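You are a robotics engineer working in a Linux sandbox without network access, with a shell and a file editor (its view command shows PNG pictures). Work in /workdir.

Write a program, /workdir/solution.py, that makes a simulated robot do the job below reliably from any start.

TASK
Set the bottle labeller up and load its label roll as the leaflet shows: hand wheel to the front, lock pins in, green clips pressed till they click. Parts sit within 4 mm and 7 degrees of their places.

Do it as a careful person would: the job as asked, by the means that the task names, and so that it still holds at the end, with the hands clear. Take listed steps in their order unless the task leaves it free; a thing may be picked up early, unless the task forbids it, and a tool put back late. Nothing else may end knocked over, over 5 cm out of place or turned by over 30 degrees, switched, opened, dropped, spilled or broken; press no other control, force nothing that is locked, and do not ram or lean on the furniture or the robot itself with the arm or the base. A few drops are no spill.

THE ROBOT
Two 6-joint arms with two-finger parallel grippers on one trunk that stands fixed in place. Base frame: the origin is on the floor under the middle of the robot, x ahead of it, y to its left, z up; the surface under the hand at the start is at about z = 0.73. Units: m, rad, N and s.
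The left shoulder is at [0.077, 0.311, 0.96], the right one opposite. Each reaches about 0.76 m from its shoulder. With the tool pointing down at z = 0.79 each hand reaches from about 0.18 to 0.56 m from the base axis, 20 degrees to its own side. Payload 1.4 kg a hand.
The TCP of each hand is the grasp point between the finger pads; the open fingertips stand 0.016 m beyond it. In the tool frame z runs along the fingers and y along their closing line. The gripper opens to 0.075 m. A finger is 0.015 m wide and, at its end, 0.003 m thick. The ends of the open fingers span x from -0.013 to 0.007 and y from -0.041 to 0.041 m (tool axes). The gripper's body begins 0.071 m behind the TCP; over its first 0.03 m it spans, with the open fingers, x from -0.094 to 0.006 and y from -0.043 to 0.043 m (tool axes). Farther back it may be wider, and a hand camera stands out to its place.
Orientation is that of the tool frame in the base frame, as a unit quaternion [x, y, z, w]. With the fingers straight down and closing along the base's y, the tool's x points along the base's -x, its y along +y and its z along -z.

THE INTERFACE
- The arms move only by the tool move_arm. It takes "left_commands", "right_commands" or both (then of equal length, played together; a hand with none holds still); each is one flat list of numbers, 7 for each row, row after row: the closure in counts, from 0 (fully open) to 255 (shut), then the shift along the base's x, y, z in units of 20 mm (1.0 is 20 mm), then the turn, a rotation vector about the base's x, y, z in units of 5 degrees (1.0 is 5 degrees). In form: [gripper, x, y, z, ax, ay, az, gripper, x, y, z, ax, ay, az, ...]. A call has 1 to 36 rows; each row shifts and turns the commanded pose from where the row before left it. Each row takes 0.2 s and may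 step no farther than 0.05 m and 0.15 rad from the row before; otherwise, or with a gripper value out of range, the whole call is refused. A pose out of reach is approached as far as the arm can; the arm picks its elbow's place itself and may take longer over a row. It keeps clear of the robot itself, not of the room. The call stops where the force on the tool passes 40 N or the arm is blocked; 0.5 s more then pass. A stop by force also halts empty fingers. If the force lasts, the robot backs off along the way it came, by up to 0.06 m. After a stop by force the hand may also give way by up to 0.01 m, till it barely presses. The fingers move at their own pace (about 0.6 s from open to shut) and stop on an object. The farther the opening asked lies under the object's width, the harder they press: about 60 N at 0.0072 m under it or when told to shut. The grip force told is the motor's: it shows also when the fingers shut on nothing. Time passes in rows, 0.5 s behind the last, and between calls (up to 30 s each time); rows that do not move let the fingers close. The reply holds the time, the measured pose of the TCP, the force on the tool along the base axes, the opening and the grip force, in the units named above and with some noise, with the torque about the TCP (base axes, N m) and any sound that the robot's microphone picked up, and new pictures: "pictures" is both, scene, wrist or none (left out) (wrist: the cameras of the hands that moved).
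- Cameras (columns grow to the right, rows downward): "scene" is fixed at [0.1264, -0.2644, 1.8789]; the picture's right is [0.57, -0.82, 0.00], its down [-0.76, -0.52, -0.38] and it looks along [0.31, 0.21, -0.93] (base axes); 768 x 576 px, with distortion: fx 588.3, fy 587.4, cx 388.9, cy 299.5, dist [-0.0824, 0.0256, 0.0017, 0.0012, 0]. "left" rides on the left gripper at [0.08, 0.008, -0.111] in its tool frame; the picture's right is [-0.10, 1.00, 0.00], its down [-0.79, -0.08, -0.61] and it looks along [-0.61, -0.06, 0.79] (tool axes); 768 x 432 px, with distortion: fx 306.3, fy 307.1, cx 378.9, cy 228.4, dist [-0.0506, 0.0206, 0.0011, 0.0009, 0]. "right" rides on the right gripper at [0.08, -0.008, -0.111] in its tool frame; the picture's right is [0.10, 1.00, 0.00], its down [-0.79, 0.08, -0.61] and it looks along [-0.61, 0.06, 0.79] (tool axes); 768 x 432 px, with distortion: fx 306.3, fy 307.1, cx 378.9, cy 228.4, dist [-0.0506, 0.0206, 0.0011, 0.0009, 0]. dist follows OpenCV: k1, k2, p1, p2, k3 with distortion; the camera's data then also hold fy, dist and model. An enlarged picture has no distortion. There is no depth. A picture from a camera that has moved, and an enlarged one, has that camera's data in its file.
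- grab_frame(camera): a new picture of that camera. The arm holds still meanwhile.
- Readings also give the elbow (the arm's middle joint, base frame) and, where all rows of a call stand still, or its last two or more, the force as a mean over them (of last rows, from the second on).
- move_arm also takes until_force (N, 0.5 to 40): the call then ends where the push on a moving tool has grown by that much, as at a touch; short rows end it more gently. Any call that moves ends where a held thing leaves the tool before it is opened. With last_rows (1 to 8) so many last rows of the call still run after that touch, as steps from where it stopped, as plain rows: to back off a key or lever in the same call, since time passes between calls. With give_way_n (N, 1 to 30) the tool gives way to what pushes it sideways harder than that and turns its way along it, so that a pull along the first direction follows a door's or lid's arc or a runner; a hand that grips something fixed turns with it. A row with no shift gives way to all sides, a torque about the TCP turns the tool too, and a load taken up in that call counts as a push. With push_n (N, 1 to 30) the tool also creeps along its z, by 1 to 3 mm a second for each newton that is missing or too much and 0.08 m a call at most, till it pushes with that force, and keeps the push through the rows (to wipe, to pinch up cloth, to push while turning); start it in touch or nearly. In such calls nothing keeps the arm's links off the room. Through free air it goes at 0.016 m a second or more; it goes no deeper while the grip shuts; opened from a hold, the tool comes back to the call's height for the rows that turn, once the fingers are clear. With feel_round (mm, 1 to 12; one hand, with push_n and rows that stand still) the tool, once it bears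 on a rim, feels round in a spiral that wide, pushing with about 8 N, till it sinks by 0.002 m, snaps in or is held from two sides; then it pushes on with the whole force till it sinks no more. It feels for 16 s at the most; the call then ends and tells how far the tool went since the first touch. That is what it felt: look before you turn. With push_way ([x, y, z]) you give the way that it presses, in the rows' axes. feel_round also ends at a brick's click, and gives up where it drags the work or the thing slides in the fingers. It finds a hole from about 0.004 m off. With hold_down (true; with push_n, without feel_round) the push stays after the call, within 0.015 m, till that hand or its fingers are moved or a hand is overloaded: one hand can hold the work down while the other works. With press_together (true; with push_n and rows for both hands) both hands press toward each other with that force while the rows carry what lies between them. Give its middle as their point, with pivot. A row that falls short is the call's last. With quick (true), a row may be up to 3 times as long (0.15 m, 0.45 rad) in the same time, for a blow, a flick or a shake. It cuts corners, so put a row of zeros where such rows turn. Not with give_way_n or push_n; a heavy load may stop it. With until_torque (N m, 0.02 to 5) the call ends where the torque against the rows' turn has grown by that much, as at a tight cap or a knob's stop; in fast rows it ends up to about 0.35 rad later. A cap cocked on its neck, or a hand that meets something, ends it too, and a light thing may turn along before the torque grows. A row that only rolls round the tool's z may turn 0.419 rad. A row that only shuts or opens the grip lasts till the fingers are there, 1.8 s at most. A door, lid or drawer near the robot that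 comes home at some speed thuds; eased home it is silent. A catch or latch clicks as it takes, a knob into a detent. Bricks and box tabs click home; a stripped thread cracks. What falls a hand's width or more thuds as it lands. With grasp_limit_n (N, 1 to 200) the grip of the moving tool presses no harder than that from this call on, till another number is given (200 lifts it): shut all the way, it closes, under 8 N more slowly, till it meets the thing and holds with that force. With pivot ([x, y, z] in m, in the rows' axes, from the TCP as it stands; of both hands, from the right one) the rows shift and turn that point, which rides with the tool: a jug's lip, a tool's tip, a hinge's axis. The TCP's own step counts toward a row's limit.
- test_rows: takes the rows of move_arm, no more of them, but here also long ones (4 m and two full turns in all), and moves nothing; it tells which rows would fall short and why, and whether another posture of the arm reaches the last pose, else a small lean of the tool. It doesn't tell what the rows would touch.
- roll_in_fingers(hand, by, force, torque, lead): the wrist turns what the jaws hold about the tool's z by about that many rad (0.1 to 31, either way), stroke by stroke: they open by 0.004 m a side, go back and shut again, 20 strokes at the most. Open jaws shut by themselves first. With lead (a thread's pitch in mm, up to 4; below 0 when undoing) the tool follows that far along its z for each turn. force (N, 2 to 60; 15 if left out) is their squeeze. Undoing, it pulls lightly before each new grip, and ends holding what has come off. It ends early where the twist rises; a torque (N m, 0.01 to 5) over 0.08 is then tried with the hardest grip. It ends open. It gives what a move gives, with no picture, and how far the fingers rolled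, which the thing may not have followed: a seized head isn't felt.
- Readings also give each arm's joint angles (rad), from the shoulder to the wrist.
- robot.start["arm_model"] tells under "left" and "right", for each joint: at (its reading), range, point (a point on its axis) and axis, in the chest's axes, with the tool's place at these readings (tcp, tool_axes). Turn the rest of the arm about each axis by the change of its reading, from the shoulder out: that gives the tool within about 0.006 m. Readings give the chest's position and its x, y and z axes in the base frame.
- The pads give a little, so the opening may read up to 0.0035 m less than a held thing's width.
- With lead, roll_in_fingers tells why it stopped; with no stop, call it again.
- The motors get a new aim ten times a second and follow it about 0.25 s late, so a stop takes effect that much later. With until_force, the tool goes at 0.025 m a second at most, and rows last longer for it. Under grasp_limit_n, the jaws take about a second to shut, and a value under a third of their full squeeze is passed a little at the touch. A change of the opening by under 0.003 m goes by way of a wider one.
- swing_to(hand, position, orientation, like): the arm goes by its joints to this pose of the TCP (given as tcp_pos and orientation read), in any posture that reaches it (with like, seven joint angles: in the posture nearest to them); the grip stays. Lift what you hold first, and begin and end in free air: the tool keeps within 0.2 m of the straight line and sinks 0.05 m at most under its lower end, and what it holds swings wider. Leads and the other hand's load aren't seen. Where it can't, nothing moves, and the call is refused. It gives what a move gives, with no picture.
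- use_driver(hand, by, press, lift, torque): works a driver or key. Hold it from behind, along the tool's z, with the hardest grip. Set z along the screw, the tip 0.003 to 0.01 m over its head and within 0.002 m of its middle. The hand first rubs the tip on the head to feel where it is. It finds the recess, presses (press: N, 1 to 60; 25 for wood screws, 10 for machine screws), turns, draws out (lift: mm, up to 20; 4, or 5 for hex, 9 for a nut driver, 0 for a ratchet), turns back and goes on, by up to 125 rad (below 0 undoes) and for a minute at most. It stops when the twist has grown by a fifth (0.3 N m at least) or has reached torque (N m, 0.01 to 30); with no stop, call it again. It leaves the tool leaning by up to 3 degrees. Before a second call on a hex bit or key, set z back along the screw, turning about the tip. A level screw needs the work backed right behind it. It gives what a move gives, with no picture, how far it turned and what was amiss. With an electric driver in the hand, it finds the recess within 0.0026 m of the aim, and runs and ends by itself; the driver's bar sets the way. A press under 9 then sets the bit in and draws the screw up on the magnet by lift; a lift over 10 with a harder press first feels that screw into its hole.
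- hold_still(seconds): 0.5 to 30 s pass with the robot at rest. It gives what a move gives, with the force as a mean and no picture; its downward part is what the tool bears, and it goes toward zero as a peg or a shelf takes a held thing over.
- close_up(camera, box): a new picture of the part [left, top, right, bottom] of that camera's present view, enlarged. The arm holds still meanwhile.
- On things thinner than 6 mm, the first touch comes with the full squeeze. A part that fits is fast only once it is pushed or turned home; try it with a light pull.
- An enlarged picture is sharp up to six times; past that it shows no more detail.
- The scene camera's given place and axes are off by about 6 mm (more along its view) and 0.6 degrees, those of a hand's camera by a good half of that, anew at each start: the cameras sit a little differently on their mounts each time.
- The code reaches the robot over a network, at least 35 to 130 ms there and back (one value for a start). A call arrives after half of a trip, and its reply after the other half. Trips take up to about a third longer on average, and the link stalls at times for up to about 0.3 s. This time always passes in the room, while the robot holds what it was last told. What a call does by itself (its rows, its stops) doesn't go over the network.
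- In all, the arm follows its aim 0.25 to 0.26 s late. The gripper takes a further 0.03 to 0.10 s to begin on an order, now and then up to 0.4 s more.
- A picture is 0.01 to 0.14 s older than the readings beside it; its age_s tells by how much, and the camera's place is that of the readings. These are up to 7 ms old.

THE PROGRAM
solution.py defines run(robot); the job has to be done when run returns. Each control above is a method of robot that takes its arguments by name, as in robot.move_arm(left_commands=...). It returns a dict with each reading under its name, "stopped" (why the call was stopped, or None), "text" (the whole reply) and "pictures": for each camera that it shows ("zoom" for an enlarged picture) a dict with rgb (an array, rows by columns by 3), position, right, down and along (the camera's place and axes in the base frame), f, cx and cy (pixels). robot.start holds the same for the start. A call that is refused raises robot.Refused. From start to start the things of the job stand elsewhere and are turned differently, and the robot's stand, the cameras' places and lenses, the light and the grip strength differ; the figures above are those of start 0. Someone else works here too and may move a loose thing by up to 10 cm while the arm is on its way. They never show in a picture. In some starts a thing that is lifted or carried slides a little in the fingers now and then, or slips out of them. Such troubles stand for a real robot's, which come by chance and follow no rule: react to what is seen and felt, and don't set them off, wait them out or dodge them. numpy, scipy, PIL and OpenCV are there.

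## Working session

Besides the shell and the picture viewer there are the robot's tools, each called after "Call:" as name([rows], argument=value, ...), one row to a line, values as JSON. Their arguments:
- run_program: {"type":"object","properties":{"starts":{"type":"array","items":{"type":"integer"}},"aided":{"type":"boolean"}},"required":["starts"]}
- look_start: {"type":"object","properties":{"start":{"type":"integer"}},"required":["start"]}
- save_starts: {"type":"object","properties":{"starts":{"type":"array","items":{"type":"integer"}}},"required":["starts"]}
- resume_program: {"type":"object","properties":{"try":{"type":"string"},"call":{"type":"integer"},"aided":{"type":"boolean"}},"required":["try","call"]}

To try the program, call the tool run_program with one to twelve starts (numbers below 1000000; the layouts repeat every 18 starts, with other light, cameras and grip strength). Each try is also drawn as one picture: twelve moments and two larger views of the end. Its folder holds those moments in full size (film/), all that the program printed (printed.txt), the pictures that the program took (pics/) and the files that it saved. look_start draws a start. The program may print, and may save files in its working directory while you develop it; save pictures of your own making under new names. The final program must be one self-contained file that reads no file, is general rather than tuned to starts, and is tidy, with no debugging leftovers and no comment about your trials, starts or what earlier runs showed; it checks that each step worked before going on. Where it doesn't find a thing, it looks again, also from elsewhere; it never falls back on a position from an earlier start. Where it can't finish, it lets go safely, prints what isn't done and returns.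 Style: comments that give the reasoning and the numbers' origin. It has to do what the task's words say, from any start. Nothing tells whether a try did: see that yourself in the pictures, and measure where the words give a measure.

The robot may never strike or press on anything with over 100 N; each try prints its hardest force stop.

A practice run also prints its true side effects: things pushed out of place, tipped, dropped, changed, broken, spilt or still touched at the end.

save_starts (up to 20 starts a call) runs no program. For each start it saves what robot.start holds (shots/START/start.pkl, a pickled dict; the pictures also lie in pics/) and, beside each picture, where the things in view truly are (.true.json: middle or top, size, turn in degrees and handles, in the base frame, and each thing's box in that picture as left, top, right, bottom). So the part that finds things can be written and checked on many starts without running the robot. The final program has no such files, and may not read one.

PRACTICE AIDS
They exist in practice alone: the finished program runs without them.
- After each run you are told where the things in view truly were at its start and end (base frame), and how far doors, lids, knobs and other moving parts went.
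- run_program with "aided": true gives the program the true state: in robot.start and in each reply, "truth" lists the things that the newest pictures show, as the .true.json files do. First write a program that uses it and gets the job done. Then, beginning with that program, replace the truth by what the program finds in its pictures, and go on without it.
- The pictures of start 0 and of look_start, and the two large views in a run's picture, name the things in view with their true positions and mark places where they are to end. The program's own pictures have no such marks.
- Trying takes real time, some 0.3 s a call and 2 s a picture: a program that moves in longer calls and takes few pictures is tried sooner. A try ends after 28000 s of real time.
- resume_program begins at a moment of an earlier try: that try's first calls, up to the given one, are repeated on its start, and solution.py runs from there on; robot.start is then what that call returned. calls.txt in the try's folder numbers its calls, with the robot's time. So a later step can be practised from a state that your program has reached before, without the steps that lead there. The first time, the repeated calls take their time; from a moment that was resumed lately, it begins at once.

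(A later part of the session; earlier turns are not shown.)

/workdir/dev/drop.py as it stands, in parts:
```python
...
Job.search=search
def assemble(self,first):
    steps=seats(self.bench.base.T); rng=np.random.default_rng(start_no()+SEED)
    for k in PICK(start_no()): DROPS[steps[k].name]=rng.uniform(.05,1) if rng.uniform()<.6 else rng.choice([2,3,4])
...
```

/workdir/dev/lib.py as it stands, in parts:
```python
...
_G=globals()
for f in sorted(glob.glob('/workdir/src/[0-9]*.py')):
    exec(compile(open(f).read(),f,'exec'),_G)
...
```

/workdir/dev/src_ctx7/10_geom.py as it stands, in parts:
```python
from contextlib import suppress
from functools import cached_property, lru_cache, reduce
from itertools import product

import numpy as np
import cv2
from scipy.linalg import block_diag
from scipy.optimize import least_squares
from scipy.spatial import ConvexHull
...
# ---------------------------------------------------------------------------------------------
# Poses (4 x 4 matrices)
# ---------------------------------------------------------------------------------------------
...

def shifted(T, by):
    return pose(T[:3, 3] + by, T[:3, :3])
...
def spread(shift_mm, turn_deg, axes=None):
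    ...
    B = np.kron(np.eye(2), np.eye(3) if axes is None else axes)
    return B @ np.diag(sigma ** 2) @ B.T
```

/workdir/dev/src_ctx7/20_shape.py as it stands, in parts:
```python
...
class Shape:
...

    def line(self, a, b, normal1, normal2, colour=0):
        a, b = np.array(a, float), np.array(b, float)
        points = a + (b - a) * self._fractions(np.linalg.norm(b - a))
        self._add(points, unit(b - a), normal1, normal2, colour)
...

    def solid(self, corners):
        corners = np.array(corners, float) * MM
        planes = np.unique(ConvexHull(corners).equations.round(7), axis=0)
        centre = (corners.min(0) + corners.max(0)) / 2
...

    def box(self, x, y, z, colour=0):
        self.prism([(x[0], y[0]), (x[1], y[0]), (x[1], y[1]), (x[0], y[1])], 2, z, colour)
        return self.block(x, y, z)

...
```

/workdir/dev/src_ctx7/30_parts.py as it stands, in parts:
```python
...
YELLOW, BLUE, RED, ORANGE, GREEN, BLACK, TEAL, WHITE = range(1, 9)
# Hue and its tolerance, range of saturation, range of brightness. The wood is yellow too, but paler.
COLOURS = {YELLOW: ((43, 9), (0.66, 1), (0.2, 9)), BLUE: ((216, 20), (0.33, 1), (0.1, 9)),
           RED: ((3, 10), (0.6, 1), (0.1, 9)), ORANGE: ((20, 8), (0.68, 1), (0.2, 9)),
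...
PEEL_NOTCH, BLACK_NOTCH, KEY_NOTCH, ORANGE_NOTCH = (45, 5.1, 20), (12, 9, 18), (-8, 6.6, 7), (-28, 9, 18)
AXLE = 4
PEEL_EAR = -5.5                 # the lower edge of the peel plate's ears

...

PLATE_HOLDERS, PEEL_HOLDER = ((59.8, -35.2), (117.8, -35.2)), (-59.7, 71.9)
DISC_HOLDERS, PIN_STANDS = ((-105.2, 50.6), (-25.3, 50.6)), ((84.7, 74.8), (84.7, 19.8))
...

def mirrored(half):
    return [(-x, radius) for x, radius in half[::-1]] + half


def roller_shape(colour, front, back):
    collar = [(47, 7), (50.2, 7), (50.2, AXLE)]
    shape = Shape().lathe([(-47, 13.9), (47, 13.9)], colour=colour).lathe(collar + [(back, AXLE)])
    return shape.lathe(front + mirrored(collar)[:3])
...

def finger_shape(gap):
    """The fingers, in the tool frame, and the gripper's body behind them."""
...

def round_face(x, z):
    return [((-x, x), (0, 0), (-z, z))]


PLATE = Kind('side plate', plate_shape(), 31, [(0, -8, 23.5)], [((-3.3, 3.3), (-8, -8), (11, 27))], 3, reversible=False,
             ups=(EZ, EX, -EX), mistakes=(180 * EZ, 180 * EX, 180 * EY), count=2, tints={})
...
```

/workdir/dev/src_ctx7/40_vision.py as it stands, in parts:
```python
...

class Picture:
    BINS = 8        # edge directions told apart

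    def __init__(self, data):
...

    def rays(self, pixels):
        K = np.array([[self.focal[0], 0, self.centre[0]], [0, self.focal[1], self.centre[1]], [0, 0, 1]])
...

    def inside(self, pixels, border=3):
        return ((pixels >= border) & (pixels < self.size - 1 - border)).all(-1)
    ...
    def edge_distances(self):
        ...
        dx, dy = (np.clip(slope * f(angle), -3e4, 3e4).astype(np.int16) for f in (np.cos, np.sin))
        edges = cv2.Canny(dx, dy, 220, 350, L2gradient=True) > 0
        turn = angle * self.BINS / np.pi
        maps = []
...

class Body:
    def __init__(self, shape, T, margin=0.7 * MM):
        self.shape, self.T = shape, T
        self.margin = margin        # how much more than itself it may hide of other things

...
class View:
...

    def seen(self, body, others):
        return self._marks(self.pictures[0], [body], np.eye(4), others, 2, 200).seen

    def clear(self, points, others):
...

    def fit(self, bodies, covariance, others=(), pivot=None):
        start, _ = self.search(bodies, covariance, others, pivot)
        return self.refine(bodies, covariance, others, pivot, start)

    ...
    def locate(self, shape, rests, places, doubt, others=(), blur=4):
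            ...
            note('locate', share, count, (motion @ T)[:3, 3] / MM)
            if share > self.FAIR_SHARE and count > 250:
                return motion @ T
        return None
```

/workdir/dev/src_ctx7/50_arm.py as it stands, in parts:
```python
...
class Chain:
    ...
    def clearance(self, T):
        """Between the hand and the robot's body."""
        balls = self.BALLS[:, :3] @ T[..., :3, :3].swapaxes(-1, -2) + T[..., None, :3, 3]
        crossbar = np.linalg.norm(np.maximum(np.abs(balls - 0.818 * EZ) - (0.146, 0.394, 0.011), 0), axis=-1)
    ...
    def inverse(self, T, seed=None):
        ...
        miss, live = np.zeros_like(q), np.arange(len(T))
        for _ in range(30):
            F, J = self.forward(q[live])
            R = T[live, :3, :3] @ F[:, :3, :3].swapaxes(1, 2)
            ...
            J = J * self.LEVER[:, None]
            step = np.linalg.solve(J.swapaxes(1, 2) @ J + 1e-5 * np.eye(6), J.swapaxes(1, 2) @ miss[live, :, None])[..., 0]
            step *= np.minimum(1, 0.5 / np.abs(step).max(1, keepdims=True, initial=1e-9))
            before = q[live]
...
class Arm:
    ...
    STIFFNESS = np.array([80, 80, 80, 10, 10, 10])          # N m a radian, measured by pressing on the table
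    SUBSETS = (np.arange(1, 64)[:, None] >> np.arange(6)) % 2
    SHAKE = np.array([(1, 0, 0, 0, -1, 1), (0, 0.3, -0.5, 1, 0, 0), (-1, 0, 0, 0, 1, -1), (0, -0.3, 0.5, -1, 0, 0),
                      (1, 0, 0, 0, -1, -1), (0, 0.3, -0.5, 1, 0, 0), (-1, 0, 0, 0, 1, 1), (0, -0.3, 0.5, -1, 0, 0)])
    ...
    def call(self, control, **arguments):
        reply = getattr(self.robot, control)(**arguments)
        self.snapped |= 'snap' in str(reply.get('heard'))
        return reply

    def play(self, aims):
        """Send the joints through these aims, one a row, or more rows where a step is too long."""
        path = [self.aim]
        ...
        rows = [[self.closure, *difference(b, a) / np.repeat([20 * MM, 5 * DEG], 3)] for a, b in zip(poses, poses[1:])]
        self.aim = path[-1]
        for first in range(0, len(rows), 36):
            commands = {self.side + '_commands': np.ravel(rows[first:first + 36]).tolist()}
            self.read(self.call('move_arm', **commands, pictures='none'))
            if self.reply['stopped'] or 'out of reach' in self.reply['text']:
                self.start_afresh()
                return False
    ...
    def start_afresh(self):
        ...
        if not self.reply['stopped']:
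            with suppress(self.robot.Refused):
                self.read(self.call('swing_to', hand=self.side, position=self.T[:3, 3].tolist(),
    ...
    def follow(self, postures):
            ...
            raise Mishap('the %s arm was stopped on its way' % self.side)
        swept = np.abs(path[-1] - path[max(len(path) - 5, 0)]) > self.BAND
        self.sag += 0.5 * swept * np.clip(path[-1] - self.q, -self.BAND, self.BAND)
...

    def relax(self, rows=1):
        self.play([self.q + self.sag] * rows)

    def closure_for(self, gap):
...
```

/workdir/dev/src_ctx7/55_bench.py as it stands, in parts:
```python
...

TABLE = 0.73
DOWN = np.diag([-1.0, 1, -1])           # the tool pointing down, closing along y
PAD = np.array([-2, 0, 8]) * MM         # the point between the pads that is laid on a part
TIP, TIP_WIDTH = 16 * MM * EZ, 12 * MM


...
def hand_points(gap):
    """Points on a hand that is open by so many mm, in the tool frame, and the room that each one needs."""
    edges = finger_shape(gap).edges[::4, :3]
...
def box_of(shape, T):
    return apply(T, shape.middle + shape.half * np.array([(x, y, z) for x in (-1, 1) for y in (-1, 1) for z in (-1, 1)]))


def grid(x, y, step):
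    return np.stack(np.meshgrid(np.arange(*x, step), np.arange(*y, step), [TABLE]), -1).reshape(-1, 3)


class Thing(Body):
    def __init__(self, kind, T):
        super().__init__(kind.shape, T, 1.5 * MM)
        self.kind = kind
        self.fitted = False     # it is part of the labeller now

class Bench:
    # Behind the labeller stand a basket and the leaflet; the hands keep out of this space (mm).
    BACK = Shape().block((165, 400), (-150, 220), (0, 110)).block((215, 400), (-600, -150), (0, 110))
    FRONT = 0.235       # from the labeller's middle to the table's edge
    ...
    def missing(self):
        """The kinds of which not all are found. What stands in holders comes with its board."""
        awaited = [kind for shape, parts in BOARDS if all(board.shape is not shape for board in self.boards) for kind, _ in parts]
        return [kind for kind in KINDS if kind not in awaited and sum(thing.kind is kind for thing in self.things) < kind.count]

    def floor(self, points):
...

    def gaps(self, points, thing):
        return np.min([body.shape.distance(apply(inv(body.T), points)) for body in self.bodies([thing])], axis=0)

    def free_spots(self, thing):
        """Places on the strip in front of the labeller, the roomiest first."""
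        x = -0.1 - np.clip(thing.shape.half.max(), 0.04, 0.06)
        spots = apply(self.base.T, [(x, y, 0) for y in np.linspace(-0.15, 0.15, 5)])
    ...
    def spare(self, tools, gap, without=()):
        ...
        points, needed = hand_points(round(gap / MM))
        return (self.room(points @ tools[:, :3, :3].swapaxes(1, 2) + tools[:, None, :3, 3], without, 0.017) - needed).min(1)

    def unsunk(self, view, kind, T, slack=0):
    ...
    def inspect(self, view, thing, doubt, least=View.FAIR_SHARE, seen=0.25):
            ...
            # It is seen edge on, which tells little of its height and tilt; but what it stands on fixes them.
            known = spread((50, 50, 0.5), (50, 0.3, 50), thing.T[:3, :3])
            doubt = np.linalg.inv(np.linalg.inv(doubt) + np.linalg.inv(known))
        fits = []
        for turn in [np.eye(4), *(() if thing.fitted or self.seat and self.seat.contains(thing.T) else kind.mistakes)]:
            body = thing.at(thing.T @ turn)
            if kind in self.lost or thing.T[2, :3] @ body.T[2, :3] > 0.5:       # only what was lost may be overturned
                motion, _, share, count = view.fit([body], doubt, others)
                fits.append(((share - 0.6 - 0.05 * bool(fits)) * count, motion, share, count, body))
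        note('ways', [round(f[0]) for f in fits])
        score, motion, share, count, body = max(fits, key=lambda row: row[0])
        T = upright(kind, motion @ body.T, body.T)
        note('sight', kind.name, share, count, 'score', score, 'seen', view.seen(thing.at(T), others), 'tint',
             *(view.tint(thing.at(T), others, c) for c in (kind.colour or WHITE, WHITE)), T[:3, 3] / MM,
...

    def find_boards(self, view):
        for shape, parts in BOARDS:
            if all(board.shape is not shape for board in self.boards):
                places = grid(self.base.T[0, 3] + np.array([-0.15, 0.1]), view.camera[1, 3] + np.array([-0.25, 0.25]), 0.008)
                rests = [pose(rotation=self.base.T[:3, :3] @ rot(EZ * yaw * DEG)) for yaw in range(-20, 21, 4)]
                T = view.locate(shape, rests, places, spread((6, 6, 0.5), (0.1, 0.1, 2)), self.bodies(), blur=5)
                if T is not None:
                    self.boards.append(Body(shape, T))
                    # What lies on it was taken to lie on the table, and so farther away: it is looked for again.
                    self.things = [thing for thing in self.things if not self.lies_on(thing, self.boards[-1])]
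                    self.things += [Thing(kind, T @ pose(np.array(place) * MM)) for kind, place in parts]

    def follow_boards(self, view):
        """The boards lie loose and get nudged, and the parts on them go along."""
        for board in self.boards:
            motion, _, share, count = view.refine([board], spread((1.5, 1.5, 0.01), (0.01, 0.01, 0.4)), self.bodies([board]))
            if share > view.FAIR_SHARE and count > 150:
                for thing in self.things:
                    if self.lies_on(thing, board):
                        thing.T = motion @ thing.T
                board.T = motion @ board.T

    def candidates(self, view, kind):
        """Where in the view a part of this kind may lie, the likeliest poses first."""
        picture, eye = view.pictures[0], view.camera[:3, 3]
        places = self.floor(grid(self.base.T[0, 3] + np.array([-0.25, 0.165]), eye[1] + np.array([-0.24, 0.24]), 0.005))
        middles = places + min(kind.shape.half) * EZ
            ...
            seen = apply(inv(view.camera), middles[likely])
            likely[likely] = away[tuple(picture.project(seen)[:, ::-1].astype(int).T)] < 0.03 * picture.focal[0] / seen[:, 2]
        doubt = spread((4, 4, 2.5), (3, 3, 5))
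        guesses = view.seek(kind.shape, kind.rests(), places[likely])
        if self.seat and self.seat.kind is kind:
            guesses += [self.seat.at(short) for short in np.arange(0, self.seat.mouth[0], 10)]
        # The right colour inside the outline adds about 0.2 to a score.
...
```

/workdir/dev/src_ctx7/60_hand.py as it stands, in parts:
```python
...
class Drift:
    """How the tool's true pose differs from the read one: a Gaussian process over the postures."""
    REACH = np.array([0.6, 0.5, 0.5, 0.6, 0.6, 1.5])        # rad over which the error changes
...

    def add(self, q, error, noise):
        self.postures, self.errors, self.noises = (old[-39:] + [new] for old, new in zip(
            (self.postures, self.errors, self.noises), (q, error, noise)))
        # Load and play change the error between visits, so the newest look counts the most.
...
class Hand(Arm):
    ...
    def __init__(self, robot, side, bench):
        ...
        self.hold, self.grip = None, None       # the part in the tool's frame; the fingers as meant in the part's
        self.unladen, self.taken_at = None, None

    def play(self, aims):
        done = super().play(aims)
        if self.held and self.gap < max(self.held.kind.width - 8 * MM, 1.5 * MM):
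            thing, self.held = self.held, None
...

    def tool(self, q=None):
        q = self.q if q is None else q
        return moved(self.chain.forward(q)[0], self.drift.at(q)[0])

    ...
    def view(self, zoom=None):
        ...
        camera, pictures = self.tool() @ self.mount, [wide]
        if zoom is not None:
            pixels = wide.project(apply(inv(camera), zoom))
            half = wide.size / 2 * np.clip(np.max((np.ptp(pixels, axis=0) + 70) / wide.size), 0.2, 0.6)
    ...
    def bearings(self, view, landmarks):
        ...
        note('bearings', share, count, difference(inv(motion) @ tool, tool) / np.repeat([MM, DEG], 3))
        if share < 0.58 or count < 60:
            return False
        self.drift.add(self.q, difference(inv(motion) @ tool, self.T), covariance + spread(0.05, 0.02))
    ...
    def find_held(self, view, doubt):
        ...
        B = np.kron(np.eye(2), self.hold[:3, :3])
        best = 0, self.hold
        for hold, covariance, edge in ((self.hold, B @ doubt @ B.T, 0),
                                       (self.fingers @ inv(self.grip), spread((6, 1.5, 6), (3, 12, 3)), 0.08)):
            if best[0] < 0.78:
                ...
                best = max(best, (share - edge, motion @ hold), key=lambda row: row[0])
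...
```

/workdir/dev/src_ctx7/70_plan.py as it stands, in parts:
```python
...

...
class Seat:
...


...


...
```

```bash
cd /workdir; cat > /tmp/e1.py <<'E'
from ed import *
# geometry helpers
sub('src/10_geom.py','''    return B @ np.diag(sigma ** 2) @ B.T
''','''    return B @ np.diag(sigma ** 2) @ B.T


def spread_at(T, point, shift_mm, turn_deg, axes):
    """The same, with the deviations given for a point that rides with the pose T."""
    carry = np.eye(6)
    carry[:3, 3:] = skew(point - T[:3, 3])
    return carry @ spread(shift_mm, turn_deg, axes) @ carry.T


def narrowed(doubt, known):
    """The covariance that is left of a doubt when something more is known."""
    return np.linalg.inv(np.linalg.inv(doubt) + np.linalg.inv(known))
''')
between('src/80_work.py','def tolerance(','def sight(','')
import re
s=open('/workdir/src/80_work.py').read(); s=re.sub(r'\btolerance\(','spread_at(',s); open('/workdir/src/80_work.py','w').write(s)
sub('src/55_bench.py','''            known = spread((50, 50, 0.5), (50, 0.3, 50), thing.T[:3, :3])
            doubt = np.linalg.inv(np.linalg.inv(doubt) + np.linalg.inv(known))
''','''            doubt = narrowed(doubt, spread((50, 50, 0.5), (50, 0.3, 50), thing.T[:3, :3]))
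''')
# the held peel plate
sub('src/80_work.py','''    hand.find_held(view, spread(2, (3, 1.5, 3)))
''','''    # The peel plate is seen edge on, so that farther forward and higher up look alike. Its height was known.
    hand.find_held(view, spread((4, 1, 0.7), (1, 0.3, 1)) if kind is PEEL else spread(2, (3, 1.5, 3)))
''')
sub('src/80_work.py','''        hand.find_held(view, doubt)
''','''        if thing.kind is PEEL:      # if it has slid since it was lifted, then downward and not lengthwise
            doubt = narrowed(doubt, spread((0.5, 50, 50), 50))
        hand.find_held(view, doubt)
''')
sub('src/70_plan.py',"stroke=(6, -7), sweep=9),","stroke=(6, -7), sweep=9,\n             slack=5),")
sub('src/70_plan.py','''    """A seat that is only a place to lay a part down."""''','''    """A seat that is only a place to lay a part down. What can't be taken lying has to get into its holder."""''')
sub('src/70_plan.py',"slack=13, final=False","slack=13 if kind.lays else 4, final=False")
# lost parts first
sub('src/90_job.py','''        if not self.loose(seat.kind):
            self.search([seat.kind])
''','''        if seat.kind in self.bench.missing() or not self.loose(seat.kind):
            self.search([seat.kind])
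''')
sub('src/90_job.py','''        things = [thing for thing in things if seat.contains(thing.T)] or things
''','''        # Of two alike, the one that is in the seat or has fallen onto the labeller would hinder the other.
        things = ([thing for thing in things if seat.contains(thing.T)]
                  or [thing for thing in things if self.bench.lies_on(thing, self.bench.base)] or things)
''')
sub('src/90_job.py','self.assemble(0)','self.assemble(seats(self.bench.base.T))')
sub('src/90_job.py','''    def assemble(self, first):
        steps = seats(self.bench.base.T)
        for k, seat in enumerate(steps[first:], first):
''','''    def assemble(self, steps):
        for k, seat in enumerate(steps):
''')
sub('dev/drop.py','''def assemble(self,first):
    steps=seats(self.bench.base.T); rng''','''def assemble(self,steps):
    first=0; rng''')
# refusals
sub('src/50_arm.py','''        reply = getattr(self.robot, control)(**arguments)
''','''        try:
            reply = getattr(self.robot, control)(**arguments)
        except self.robot.Refused as refusal:
            raise Mishap('%s was refused: %s' % (control, refusal))
''')
sub('src/50_arm.py','''        self.aim = path[-1]
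        for first''','''        for first''')
sub('src/50_arm.py','''pictures='none'))
''','''pictures='none'))
            self.aim = path[min(first + 36, len(rows))]
''')
sub('src/50_arm.py','suppress(self.robot.Refused)','suppress(Mishap)')
E
PYTHONPATH=dev python3 /tmp/e1.py
cat > dev/strip.py <<'E'
"""Concatenate src/ and drop the development hooks: python3 dev/strip.py out.py"""
import ast,glob,sys,re
src=''.join(open(f).read() for f in sorted(glob.glob('/workdir/src/[0-9]*.py')))
tree=ast.parse(src); drop=set()
for n in ast.walk(tree):
    if isinstance(n,ast.Expr) and isinstance(n.value,ast.Call):
        f=n.value.func
        if isinstance(f,ast.Name) and f.id in('note','snap','check','checkpoint') or isinstance(f,ast.Attribute) and f.attr=='report':
            drop|=set(range(n.lineno,n.end_lineno+1))
    if isinstance(n,ast.FunctionDef) and n.name=='report': drop|=set(range(n.lineno,n.end_lineno+2))
out='\n'.join(l for i,l in enumerate(src.split('\n'),1) if i not in drop)
out=re.sub(r'\n{4,}','\n\n\n',out)
out=re.sub(r'([^\n])\n\n(# -{20,}\n# )',r'\1\n\n\n\2',out)
open(sys.argv[1],'w').write(out)
# lint: unused locals, names, long lines
tree=ast.parse(out)
loads={n.id for n in ast.walk(tree) if isinstance(n,ast.Name) and isinstance(n.ctx,ast.Load)}
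attrs={n.attr for n in ast.walk(tree) if isinstance(n,ast.Attribute) and isinstance(n.ctx,ast.Load)}
for f in ast.walk(tree):
    if isinstance(f,ast.FunctionDef):
        L={n.id for n in ast.walk(f) if isinstance(n,ast.Name) and isinstance(n.ctx,ast.Load)}
        S={n.id for n in ast.walk(f) if isinstance(n,ast.Name) and isinstance(n.ctx,ast.Store)}|{a.arg for a in f.args.args}
        if S-L-{'_','self'}: print('unused in',f.name,S-L-{'_','self'})
        if f.name not in loads|attrs and not f.name.startswith('__'): print('unused function',f.name)
for n in ast.walk(tree):
    if isinstance(n,ast.Attribute) and isinstance(n.ctx,ast.Store) and n.attr not in attrs: print('unused attr',n.attr)
    if isinstance(n,ast.Name) and isinstance(n.ctx,ast.Store) and n.id.isupper() and n.id not in loads|attrs: print('unused const',n.id)
import builtins
defined={n.id for n in ast.walk(tree) if isinstance(n,ast.Name) and isinstance(n.ctx,ast.Store)}|{n.name for n in ast.walk(tree) if isinstance(n,(ast.FunctionDef,ast.ClassDef,ast.ExceptHandler))}|{a.arg for n in ast.walk(tree) if isinstance(n,ast.arguments) for a in n.args+[x for x in (n.vararg,n.kwarg) if x]}|{(a.asname or a.name) for n in ast.walk(tree) if isinstance(n,(ast.Import,ast.ImportFrom)) for a in n.names}|set(dir(builtins))
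print('undefined',loads-defined)
for i,l in enumerate(out.split('\n'),1):
    if len(l)>120: print('long',i,len(l),l.strip()[:50])
print(out.count('\n'),'lines')
E
python3 dev/strip.py /tmp/final.py
```

```text
unused in take {'done'}
unused function rays
unused in inspect {'score'}
unused in find_held {'count'}
unused in close_in {'done'}
undefined set()
long 419 121 DISC = Kind('guide disc', reel_shape([(3.7, 34)], 
long 425 122 PIN = Kind('lock pin', Shape().lathe([(-4.3, 6.3),
long 426 124 13, [(-1.5, 0, 22)], [((-5.3, 5.3), (0, 0), (8, 22
long 801 123 step = np.linalg.solve(J.swapaxes(1, 2) @ J + 1e-5
long 970 121 return apply(T, shape.middle + shape.half * np.arr
long 1013 130 awaited = [kind for shape, parts in BOARDS if all(
long 1014 128 return [kind for kind in KINDS if kind not in awai
long 1058 124 return (self.room(points @ tools[:, :3, :3].swapax
long 1089 125 places = grid(self.base.T[0, 3] + np.array([-0.15,
long 1101 125 motion, _, share, count = view.refine([board], spr
long 1117 125 likely[likely] = away[tuple(picture.project(seen)[
long 1262 128 motion, _, share, count = alone.fit([Body(self.hel
long 1321 121 spare = (self.bench.room(points @ poses[:, :3, :3]
long 1453 122 return np.where((np.abs(tools[..., 2, 1]) > 0.65) 
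long 1470 121 return np.where((0 <= lean.round()) & (lean < 76) 
long 1556 123 *(seat(side + ' lock pin', PIN, (PIN_X, y, SHAFT_Z
long 1692 128 view = hand.view(np.vstack([box_of(thing.shape, T)
long 1776 135 return aside < (10 if not self.seat.final else 6.5
long 1900 129 return np.concatenate([np.linalg.solve(np.linalg.c
2054 lines
```

```bash
cd /workdir; cat > /tmp/e2.py <<'E'
from ed import *
G,S,P,V,A,B,H,L,W,J=['src/'+n+'.py' for n in '10_geom 20_shape 30_parts 40_vision 50_arm 55_bench 60_hand 70_plan 80_work 90_job'.split()]
sub(G,'from contextlib import suppress\n','''"""Set up the bottle labeller and load its label roll, in the leaflet's order: side plates, black roller,
orange roller with its hand wheel to the front, peel plate, green clips, disc, roll, spool, disc, lock pins.

The parts fit with about a millimetre of play, while the arms' readings are off by several millimetres and
degrees. So nothing is placed by the readings alone:

- Shapes of the kit are fitted to the edges in the hand cameras' pictures. The labeller and the boards in
  the same picture tell where the hand truly is, and the held part is measured in the fingers.
- Each grip is chosen to suit both where the part lies and where it goes, within the arm's reach and clear of
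  all else. If there is none, the part is first laid down turned.
- The joints' friction is overcome by short kicks, and the last millimetres are felt with a few newtons.
- Every part is looked at after it is let go, and the clips are listened to. What has been moved, has slipped
  or doesn't sit is looked for and taken again.

Poses are 4 x 4 matrices in metres, in the robot's base frame. Doubts and tolerances are 6 x 6 covariances of
a shift and a turn.
"""
from contextlib import suppress
''')
sub(G,'import numpy as np\nimport cv2\n','import cv2\nimport numpy as np\n')
sub(G,'# Poses (4 x 4 matrices)','# Poses')
# ---- shapes
sub(S,'''    def line(self, a, b, normal1, normal2, colour=0):
''','''    def line(self, a, b, normal1, normal2, colour=0):
        """A straight edge between two faces with these normals."""
''')
sub(S,'''    def solid(self, corners):
''','''    def solid(self, corners):
        """A convex body; it adds no edges."""
''')
sub(S,'''    def box(self, x, y, z, colour=0):
''','''    def box(self, x, y, z, colour=0):
        """A block with its edges."""
''')
# ---- parts
sub(P,'''# Hue and its tolerance, range of saturation, range of brightness. The wood is yellow too, but paler.
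''','''# Hue and its tolerance, range of saturation, range of brightness: read off the parts in pictures, with a margin
# for the cameras' colour casts. The wood is yellow too, but paler.
''')
sub(P,'''AXLE = 4
''','''AXLE = 4                        # radius of the rollers' axles
''')
sub(P,'''PLATE_HOLDERS, PEEL_HOLDER =''','''# Places on the two boards, from their middles.
PLATE_HOLDERS, PEEL_HOLDER =''')
sub(P,'''def mirrored(half):
''','''def mirrored(half):
    """A whole profile from its rear half."""
''')
sub(P,'''def roller_shape(colour, front, back):
''','''def roller_shape(colour, front, back):
    """The front end has a profile of its own; the rear axle ends at `back`."""
''')
between(P,"PLATE = Kind(","KINDS =",'''# A side plate is held edgewise, with a finger in each roller notch: so the fingers close along y as for all the
# other parts, and the camera faces the plate.
PLATE = Kind('side plate', plate_shape(), width=31, holds=[(0, -8, 23.5)], faces=[((-3.3, 3.3), (-8, -8), (11, 27))],
             clearance=3, reversible=False, ups=(EZ, EX, -EX), mistakes=(180 * EZ, 180 * EX, 180 * EY), count=2,
             tints={})
BLACK_ROLLER = Kind('black roller', roller_shape(BLACK, [(-65.5, AXLE)], 65.5), width=28,
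                    holds=[(x, 0, z) for z in (1.5, 5) for x in (0, -14, 14)], faces=round_face(10, 9),
                    clearance=6, colour=BLACK, axis=EX)
# Its hand wheel is at -x, which is the labeller's front. It is held nearer to that heavy end.
ORANGE_ROLLER = Kind('orange roller', roller_shape(ORANGE, [(-79.5, 20.3), (-67.3, 20.3), (-67.3, AXLE)], 65.5),
                     width=28, holds=[(x, 0, z) for z in (1.5, 5) for x in (-8, 6, -20)], faces=round_face(10, 9),
                     clearance=6, colour=ORANGE, axis=EX, reversible=False, mistakes=(180 * EZ,))
PEEL = Kind('peel plate', peel_shape(), width=4, holds=[(0, 0, 10)], faces=[], clearance=8, ups=(EZ, EY), lays=(),
            mistakes=(180 * EY,), tints={WHITE: 0.3})
CLIP = Kind('green clip', clip_shape(), width=64, holds=[(0, 0, 9.5), (0, 0, 11)],
            faces=[((-6.7, 6.7), (0, 0), (low, 6.7)) for low in (-6.7, -0.8)], clearance=3, colour=GREEN,
            lays=(EZ, EX), mistakes=(90 * EY, 180 * EY, 270 * EY), count=2)
DISC = Kind('guide disc', reel_shape([(3.7, 34)], [12.6], YELLOW), width=68, holds=[(-3.5, 0, 0)],
            faces=round_face(3, 9), clearance=3.5, colour=YELLOW, axis=EX, lift=18, ups=(EZ, EX), lays=(EX,), count=2)
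ROLL = Kind('label roll', reel_shape([(19.8, 28.1)], [12.6, 15.1]), width=56, holds=[(-6, 0, 0)],
            faces=round_face(6, 7), clearance=8, colour=TEAL, axis=EX, ups=(EZ, EX), tints={TEAL: 0.05, WHITE: 0.12})
SPOOL = Kind('spool', reel_shape([(24, 16.2), (24, 20), (27.6, 20)], [12.6], BLUE), width=32,
             holds=[(-4, 0, 0), (-4, 0, 4.5)], faces=round_face(19, 7), clearance=7, colour=BLUE, axis=EX, ups=(EZ, EX))
PIN = Kind('lock pin', pin_shape(), width=13, holds=[(-1.5, 0, 22)], faces=[((-5.3, 5.3), (0, 0), (8, 22))],
           clearance=9, colour=RED, axis=EZ, reversible=False, lift=32, ups=(EX,), count=2)
''')
sub(P,'''def finger_shape(gap):''','''def pin_shape():
    return Shape().lathe([(-4.3, 6.3), (29.4, 6.3)], axis=2, colour=RED).lathe([(-28, 3), (-4.3, 3)], axis=2)


def finger_shape(gap):''')
sub(P,'''def round_face(x, z):
''','''def round_face(x, z):
    """Where fingertips may lie on a round part: so near to its middle that it isn't squeezed out."""
''')
# ---- vision
between(V,'    def rays(self, pixels):','    def inside(','')
sub(V,'''class Picture:
''','''class Picture:
    """A camera's picture with its lens model, and what is computed from it when first needed."""
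''')
sub(V,'''        edges = cv2.Canny(dx, dy, 220, 350, L2gradient=True) > 0
''','''        edges = cv2.Canny(dx, dy, 220, 350, L2gradient=True) > 0        # 2.2 and 3.5 times the grain
''')
sub(V,'''class Body:
''','''class Body:
    """A shape in a pose."""

''')
sub(V,'''    def seen(self, body, others):
''','''    def seen(self, body, others):
        """The share of a body's edges that is in plain view."""
''')
sub(V,'''    def fit(self, bodies, covariance, others=(), pivot=None):
''','''    def fit(self, bodies, covariance, others=(), pivot=None):
        """A search and then a refinement; `others` may hide the bodies."""
''')
sub(V,'''            if share > self.FAIR_SHARE and count > 250:
''','''            if share > self.FAIR_SHARE and count > 250:         # samples are 3 px apart: a picture's width of edges
''')
# ---- arm
sub(A,'''        for _ in range(30):
            F, J''','''        for _ in range(30):         # damped Newton steps
            F, J''')
sub(A,'''            step = np.linalg.solve(J.swapaxes(1, 2) @ J + 1e-5 * np.eye(6), J.swapaxes(1, 2) @ miss[live, :, None])[..., 0]
''','''            Jt = J.swapaxes(1, 2)
            step = np.linalg.solve(Jt @ J + 1e-5 * np.eye(6), Jt @ miss[live, :, None])[..., 0]
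''')
sub(A,'''        """Between the hand and the robot's body."""''','''        """The distance between the hand and the robot's body."""''')
sub(A,'''    SUBSETS = (np.arange(1, 64)[:, None] >> np.arange(6)) % 2
''','''    SUBSETS = (np.arange(1, 64)[:, None] >> np.arange(6)) % 2       # every choice of joints to kick
    # In dead bands, row by row: the sideways joints and the upright ones take turns, and each sums to nothing.
''')
sub(A,'''        """Send the joints through these aims, one a row, or more rows where a step is too long."""''',
'''        """Send the joints through these aims, one a row, or more rows where a step comes near to a row's limit
        of 0.05 m and 0.15 rad. Returns whether all rows were played."""''')
sub(A,'''        swept = np.abs(path[-1]''','''        # Where a joint that moved has come to rest tells how far the load bends it.
        swept = np.abs(path[-1]''')
sub(A,'''    def relax(self, rows=1):
''','''    def relax(self, rows=1):
        """Stop pushing: aim at where the arm is."""
''')
# ---- bench
sub(B,'''TABLE = 0.73
''','''TABLE = 0.73                            # its given height; all heights are reckoned from the labeller on it
''')
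sub(B,'''TIP, TIP_WIDTH = 16 * MM * EZ, 12 * MM
''','''TIP, TIP_WIDTH = 16 * MM * EZ, 12 * MM  # of the fingers
''')
sub(B,'''    """Points on a hand that is open by so many mm, in the tool frame, and the room that each one needs."""''',
'''    """Points on a hand that is open by so many mm, in the tool frame, and the room that each one needs:
    1 mm, and what a tilt of 3.5 degrees about the pads adds."""''')
sub(B,'''    return apply(T, shape.middle + shape.half * np.array([(x, y, z) for x in (-1, 1) for y in (-1, 1) for z in (-1, 1)]))
''','''    """The corners of a box round a shape."""
    return apply(T, shape.middle + shape.half * list(product((-1, 1), repeat=3)))
''')
sub(B,'''def grid(x, y, step):
''','''def grid(x, y, step):
    """Points on the table within these spans."""
''')
sub(B,'''class Thing(Body):
''','''class Thing(Body):
    """One of the loose parts."""

''')
sub(B,'''class Bench:
''','''class Bench:
    """What is known of the table: the labeller's base, the two boards and the parts."""
''')
sub(B,'''        awaited = [kind for shape, parts in BOARDS if all(board.shape is not shape for board in self.boards) for kind, _ in parts]
        return [kind for kind in KINDS if kind not in awaited and sum(thing.kind is kind for thing in self.things) < kind.count]
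''','''        awaited = [kind for _, parts in self.missing_boards() for kind, _ in parts]
        found = [thing.kind for thing in self.things]
        return [kind for kind in KINDS if kind not in awaited and found.count(kind) < kind.count]

    def missing_boards(self):
        return [(shape, parts) for shape, parts in BOARDS if all(board.shape is not shape for board in self.boards)]
''')
sub(B,'''        return (self.room(points @ tools[:, :3, :3].swapaxes(1, 2) + tools[:, None, :3, 3], without, 0.017) - needed).min(1)
''','''        return (self.room(apply_each(tools, points), without, 0.017) - needed).min(1)
''')
sub(G,'''def shifted(T, by):''','''def apply_each(poses, points):
    return points @ poses[..., :3, :3].swapaxes(-1, -2) + poses[..., None, :3, 3]


def shifted(T, by):''')
sub(A,"self.BALLS[:, :3] @ T[..., :3, :3].swapaxes(-1, -2) + T[..., None, :3, 3]","apply_each(T, self.BALLS[:, :3])")
sub(H,'''            spare = (self.bench.room(points @ poses[:, :3, :3].swapaxes(1, 2) + poses[:, None, :3, 3], [self.held], 0.04)
                     - needed).min(1)
''','''            spare = (self.bench.room(apply_each(poses, points), [self.held], 0.04) - needed).min(1)
''')
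sub(B,'''        fits = []
        for turn in [np.eye(4), *(() if thing.fitted or self.seat and self.seat.contains(thing.T) else kind.mistakes)]:
''','''        # Each way round is scored by its matching samples less the wrong ones; the known way has a small lead.
        fits, certain = [], thing.fitted or self.seat and self.seat.contains(thing.T)
        for turn in [np.eye(4), *(() if certain else kind.mistakes)]:
''')
sub(B,"fits.append(((share - 0.6 - 0.05 * bool(fits)) * count, motion, share, count, body))","fits.append(((share - 0.6 - 0.05 * bool(fits)) * count, motion, share, body))")
sub(B,"score, motion, share, count, body = max(","_, motion, share, body = max(")
sub(B,"note('sight', kind.name, share, count, 'score', score, 'seen'","note('sight', kind.name, share, 'seen'")
between(B,"    def find_boards(self, view):","    def candidates(",'''    def find_boards(self, view):
        """The boards lie beside the labeller, roughly square to it."""
        for shape, parts in self.missing_boards():
            places = grid(self.base.T[0, 3] + np.array([-0.15, 0.1]), view.camera[1, 3] + np.array([-0.25, 0.25]),
                          0.008)
            rests = [pose(rotation=self.base.T[:3, :3] @ rot(EZ * yaw * DEG)) for yaw in range(-20, 21, 4)]
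            T = view.locate(shape, rests, places, spread((6, 6, 0.5), (0.1, 0.1, 2)), self.bodies(), blur=5)
            if T is not None:
                self.boards.append(Body(shape, T))
                # What lies on it was taken to lie on the table, and so farther away: it is looked for again.
                self.things = [thing for thing in self.things if not self.lies_on(thing, self.boards[-1])]
                self.things += [Thing(kind, T @ pose(np.array(place) * MM)) for kind, place in parts]

    def follow_boards(self, view):
        """The boards lie loose and get nudged, and the parts on them go along."""
        nudge = spread((1.5, 1.5, 0.01), (0.01, 0.01, 0.4))
        for board in self.boards:
            motion, _, share, count = view.refine([board], nudge, self.bodies([board]))
            if share > view.FAIR_SHARE and count > 150:
                for thing in self.things:
                    if self.lies_on(thing, board):
                        thing.T = motion @ thing.T
                board.T = motion @ board.T

''')
sub(B,'''            likely[likely] = away[tuple(picture.project(seen)[:, ::-1].astype(int).T)] < 0.03 * picture.focal[0] / seen[:, 2]
''','''            columns, rows = picture.project(seen).astype(int).T
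            likely[likely] = away[rows, columns] < 0.03 * picture.focal[0] / seen[:, 2]
''')
sub(B,'''        places = self.floor(grid(self.base.T[0, 3] + np.array([-0.25, 0.165])''','''        # From the table's front edge to the basket, and as far to the sides as a picture is sharp enough.
        places = self.floor(grid(self.base.T[0, 3] + np.array([-0.25, 0.165])''')
sub(B,'''        if self.seat and self.seat.kind is kind:
''','''        if self.seat and self.seat.kind is kind:        # it may have fallen into its seat, or part of the way
''')
sub(B,'''        """Places on the strip in front of the labeller, the roomiest first."""
''','''        """Places on the strip in front of the labeller, whose base ends at 85 mm; the roomiest first."""
''')
sub(B,'''    def gaps(self, points, thing):
''','''    def gaps(self, points, thing):
        """From each point to the nearest body other than this thing."""
''')
sub(J,'''len(bench.boards) == len(BOARDS) and not set(kinds) & set(bench.missing())''','''not bench.missing_boards() and not set(kinds) & set(bench.missing())''')
# ---- hands
sub(H,'''    """How the tool's true pose differs from the read one: a Gaussian process over the postures."""''',
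'''    """How the tool's true pose differs from the read one: a Gaussian process over the postures. Its sizes
    are those of the robot's description, some millimetres and 2 to 6 degrees, most of it round the tool's z."""''')
sub(H,'''    def add(self, q, error, noise):
''','''    def add(self, q, error, noise):
        """An error seen at a posture; the last forty are kept."""
''')
sub(H,'''        done = super().play(aims)
''','''        """After every move: if the fingers have closed well past a held part's width, it is gone."""
        done = super().play(aims)
''')
sub(H,'''    def tool(self, q=None):
''','''    def tool(self, q=None):
        """The tool's true pose, as far as it is known."""
''')
sub(H,'''        if zoom is not None:
''','''        if zoom is not None:        # up to five times, which is still sharp
''')
sub(H,'''        if share < 0.58 or count < 60:
''','''        if share < 0.58 or count < 60:      # a little under a fair share: the landmarks have faint edges
''')
sub(H,'''        best = 0, self.hold
        for hold, covariance, edge in ((self.hold, B @ doubt @ B.T, 0),
                                       (self.fingers @ inv(self.grip), spread((6, 1.5, 6), (3, 12, 3)), 0.08)):
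            if best[0] < 0.78:
                motion, _, share, count = alone.fit([Body(self.held.shape, hold)], covariance, others, apply(self.fingers, PAD))
                note('held', share, count, B.T @ difference(motion @ hold, self.hold) / np.repeat([MM, DEG], 3))
                best = max(best, (share - edge, motion @ hold), key=lambda row: row[0])
''','''        best, pad = (0, self.hold), apply(self.fingers, PAD)
        slid = spread((6, 1.5, 6), (3, 12, 3))      # along the pads and round their closing line
        for hold, covariance, handicap in ((self.hold, B @ doubt @ B.T, 0), (self.fingers @ inv(self.grip), slid, 0.08)):
            if best[0] < 0.78:
                motion, _, share, _ = alone.fit([Body(self.held.shape, hold)], covariance, others, pad)
                note('held', share, B.T @ difference(motion @ hold, self.hold) / np.repeat([MM, DEG], 3))
                best = max(best, (share - handicap, motion @ hold), key=lambda row: row[0])
'''.replace('''in ((self.hold, B @ doubt @ B.T, 0), (self.fingers @ inv(self.grip), slid, 0.08)):''','''in ((self.hold, B @ doubt @ B.T, 0),
                                           (self.fingers @ inv(self.grip), slid, 0.08)):'''))
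sub(H,'''        self.unladen, self.taken_at = None, None
''','''        self.unladen, self.taken_at = None, None        # the sag and the tool's pose when the part was gripped
''')
sub(H,'''        """In a straight line."""''','''        """In a straight line and slowly, as near to things."""''')
sub(H,'''        """By the joints to a pose, over whatever is in the way."""''','''        """By the joints to a pose, at the lowest height that clears whatever is in the way."""''')
sub(H,'''        """Postures on the line between two, a row apart."""''','''        """Postures on the line between two, a row apart at about half the top speed."""''')
# ---- planning
sub(L,'''# Choosing a grip that suits both where a part lies and where it goes
''','''# Choosing a grip that suits both where a part lies and where it goes. Costs are scaled so that 1 is a
# slight drawback, such as 15 degrees of lean; what can't be done costs infinitely much.
''')
sub(L,'''        """Is the part within 3.5 mm and 6 degrees of its place?"""''','''        """Is the part in its place? The task allows 4 mm and 7 degrees; the rest is for errors of sight."""''')
sub(L,'''    """The cost of the lack of room at these poses of the fingers."""''','''    """The cost of the lack of room at these poses of the fingers. The room that they need includes a margin,
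    so a little less will do if there is no other way."""''')
sub(L,'''    for share in (0, 1, 0.4, 0.12, 0.25) if np.any(away) else (0,):
''','''    for share in (0, 1, 0.4, 0.12, 0.25) if np.any(away) else (0,):         # the ends rule out the most
''')
sub(L,'''            ideal, _ = hand.chain.inverse(poses[open_])
''','''            # The limits hold for the readings, which differ from the true poses by the drift.
            ideal, _ = hand.chain.inverse(poses[open_])
''')
sub(L,'''    return np.where((np.abs(tools[..., 2, 1]) > 0.65) | (tools[..., 2, 2] > -0.49), np.inf, (tools[..., 2, 1] / 0.3) ** 2)
''','''    slope, upward = tools[..., 2, 1], tools[..., 2, 2]
    return np.where((np.abs(slope) > 0.65) | (upward > -0.49), np.inf, (slope / 0.3) ** 2)
''')
sub(L,'''def taking(hand, thing, tools):
''','''def taking(hand, thing, tools):
    """The cost of coming to a part with the fingers in these poses, and of closing them."""
''')
sub(L,'''    if seat.final:
        return np.where((0 <= lean.round()) & (lean < 76) & (holds[:, 1, 1] > 0), ((lean - seat.lean) / 15) ** 2, np.inf)
''','''    if seat.final:      # the labeller is within reach only for a hand that points away from the robot
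        forward = (0 <= lean.round()) & (lean < 76) & (holds[:, 1, 1] > 0)
        return np.where(forward, ((lean - seat.lean) / 15) ** 2, np.inf)
''')
sub(L,'''def seating(hand, thing, seat, holds):
''','''def seating(hand, thing, seat, holds):
    """The cost of the way into the seat with these grips."""
''')
sub(L,'''    # The peel plate has 1 mm of play''','''    # A mouth lies at the depth of its socket, notch or hole, and the clear stage above all that is near.
    # The peel plate has 1 mm of play''')
sub(L,'''        *(seat(side + ' lock pin', PIN, (PIN_X, y, SHAFT_Z + SHAFT_RADIUS + 4.3), -EZ, 35, (24.5, 0, 0), sweep=7, slack=12)
''','''        *(seat(side + ' lock pin', PIN, (PIN_X, y, SHAFT_Z + SHAFT_RADIUS + 4.3), -EZ, 35, (24.5, 0, 0), sweep=7,
               slack=12)
''')
sub(L,'''which a stroke has to outdo. The fingers meet the wall before the inner disc does: the roll pushes it on.
''','''which a stroke has to outdo. The fingers meet the wall before the inner disc does: the roll pushes it on.
    # The peel plate's height is seen only roughly, and it is either home or 12 mm short. A pin that is half
    # way in drops the rest.
''')
# ---- work
sub(W,'''        done = hand.settle(hand.posture(tool, hand.q)[0], spread_at(tool, apply(tool, PAD), bounds, 1, thing.T[:3, :3]))
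        note('close in', done,''','''        hand.settle(hand.posture(tool, hand.q)[0], spread_at(tool, apply(tool, PAD), bounds, 1, thing.T[:3, :3]))
        note('close in',''')
sub(W,'''        if miss > 7 * MM:
''','''        if miss > 7 * MM:       # half a finger's width
''')
sub(W,'''    if not -4 * MM < hand.gap - kind.width < 2 * MM:
''','''    if not -4 * MM < hand.gap - kind.width < 2 * MM:        # the pads give by up to 3.5 mm
''')
sub(W,'''    for _ in range(3):
        grip = go(HOVER)''','''    for _ in range(3):      # a closer look may call for another grip
        grip = go(HOVER)''')
sub(W,'''    def posture(self, stage):
''','''    def posture(self, stage):
''')
sub(W,'''    def short(self):
''','''    def short(self):
        """How many mm the part has yet to go."""
''')
sub(W,'''        view = hand.view(np.vstack([box_of(thing.shape, T) for T in (hand.tool() @ hand.hold, self.seat.at(*self.seat.mouth))]))
''','''        here, there = hand.tool() @ hand.hold, self.seat.at(*self.seat.mouth)
        view = hand.view(np.vstack([box_of(thing.shape, here), box_of(thing.shape, there)]))
''')
sub(W,'''        alone swings the part in."""''','''        alone swings the part in. The bounds are what the chamfers, 1.5 mm at the notches and 3 mm at the
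        shafts, leave once the errors of sight are taken off."""''')
sub(W,'''            aim[1] += 0.007
''','''            aim[1] += 0.007         # about 3 mm at the hand
''')
sub(W,'''    def shove(self, stage, force, rows=4, drag=np.zeros(3)):
''','''    def shove(self, stage, force, rows=4, drag=np.zeros(3)):
        """To a stage, 3 mm a row, pushing with so many newtons."""
''')
sub(W,'''    def push(self):
''','''    def push(self):
        """From the mouth to the goal; if the part is blocked, feel for the way to either side."""
''')
sub(W,'''    def seated(self):
''','''    def seated(self):
        """Is it deep enough, and no farther aside than the rocking plates and the soft wrist let it be?"""
''')
sub(W,'''        return aside < (10 if not self.seat.final else 6.5 if self.seat.kind is CLIP else 4.5) and self.short() < self.seat.slack + 1.5
''','''        allowed = 10 if not self.seat.final else 6.5 if self.seat.kind is CLIP else 4.5
        return aside < allowed and self.short() < self.seat.slack + 1.5
''')
sub(W,'''    def run(self):
''','''    def run(self):
        """Carry the part there, bring it in, let go and look at where it has stayed."""
''')
sub(W,'''            self.look(spread(3.5, 3))
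''','''            self.look(spread(3.5, 3))       # on the way it may have slid in the fingers
''')
sub(W,'''    for force in (1.5, 4, 8, 14):
''','''    for force in (1.5, 4, 8, 14):       # a clip that sits squarely snaps at about 3 N
''')
sub(W,'''    R = axes @ rot(-EY * 25 * DEG) @ DOWN
    tip = apply(hand.fingers, (6 * MM, 0, 16 * MM))
''','''    R = axes @ rot(-EY * 25 * DEG) @ DOWN
    tip = apply(hand.fingers, TIP + TIP_WIDTH / 2 * EX)        # the lowest corner at this lean
''')
# ---- job
sub(J,'''class Job:
''','''class Job:
    """The steps in their order, and what to do when one goes wrong."""
''')
sub(J,'''    def go(self, hand, lookout):
''','''    def go(self, hand, lookout):
        """From 23 cm up, a picture takes in a whole board."""
''')
sub(J,'''            return np.concatenate([np.linalg.solve(np.linalg.cholesky(hand.drift.at(q)[1]), difference(base(place) @ tool, read))
                                   for hand, q, read, tool in sightings])
''','''            return np.concatenate([np.linalg.solve(np.linalg.cholesky(hand.drift.at(q)[1]),
                                                   difference(base(place) @ tool, read))
                                   for hand, q, read, tool in sightings])
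''')
sub(J,'''    def bring(self, hand, thing, place):
''','''    def bring(self, hand, thing, place):
        """A part that turns out to be in its place already is left alone."""
''')
sub(J,'''    def fill(self, seat):
''','''    def fill(self, seat):
        """Returns whether the seat is filled; after a detour it isn't yet."""
''')
sub(J,'''    def leave(self):
''','''    def leave(self):
        """End with the hands empty and clear."""
''')
E
PYTHONPATH=dev python3 /tmp/e2.py; python3 dev/strip.py /tmp/final.py; grep -n "rays(" dev/*.py | head -3
```

```text
undefined set()
2142 lines
```

```bash
cd /workdir; ./build.sh dev/aid.py dev/full.py; cat dev/t1.py | head -40; timeout 500 python3 dev/t1.py 2>&1 | tail -20 | cut -c1-200
```

```text
from lib import *
class R: pass
for s in map(int,sys.argv[1:]):
    r=R(); r.start=pickle.load(open(f'../shots/{s}/start.pkl','rb')); j=Job(r); tb=true_bench(s); b=j.bench; b.base,b.boards,b.things=tb.base,tb.boards,tb.things
    out=[]; t=time.time(); tm=0
    def bring(h,th,pl): out.append('[MOVE %s %s %s]'%(th.kind.name,h.side,pl.goal[:3,3])); th.T=pl.goal
    j.bring=bring; S=seats(b.base.T)
    for k,seat in enumerate(S):
        b.seat=seat; t0=time.time(); j.make_way(seat,S[k+1:]); tm+=time.time()-t0
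        t0=time.time(); h,th,pl=j.route(seat)
        if pl is not seat:
            out.append('[shift %s %.0fs]'%(h.side,time.time()-t0)); th.T=pl.goal; h,th,pl=j.route(seat)
        j.busy=h
        c,T,G=plan(h,th,seat)
        out.append('%s:%s'%(h.side[0]+seat.name.split()[-1][:2],'%.1f'%c))
        th.T=seat.goal; th.fitted=True
    print(s,' '.join(out),'%.0fs way %.0fs'%(time.time()-t,tm),flush=True)
```

```bash
cd /workdir/dev; timeout 550 python3 t1.py 0 1 10 14 2>&1 | tail | cut -c1-260
```

```text
0 rpl:0.0 rpl:0.0 rro:0.0 rro:0.0 rpl:0.0 rcl:1.1 rcl:0.9 ldi:1.1 lro:0.3 lsp:1.0 ldi:0.0 lpi:0.0 lpi:0.0 11s way 5s
1 rpl:0.0 rpl:0.0 rro:0.0 [MOVE green clip right [ 0.4 -0.   0.7]] rro:0.1 rpl:0.0 rcl:0.3 rcl:0.9 ldi:0.4 lro:0.0 lsp:0.0 ldi:0.0 lpi:0.0 lpi:0.0 24s way 20s
10 rpl:0.0 rpl:0.0 rro:0.0 [MOVE green clip right [ 0.4 -0.   0.7]] rro:0.0 rpl:0.0 rcl:0.3 rcl:0.5 ldi:0.2 lro:0.0 lsp:0.1 ldi:0.0 lpi:0.0 lpi:0.0 26s way 22s
14 rpl:0.0 rpl:0.0 rro:0.0 rro:0.0 rpl:0.0 rcl:1.2 rcl:1.6 ldi:0.2 lro:0.0 lsp:3.1 ldi:0.1 lpi:0.0 lpi:0.0 14s way 7s
```

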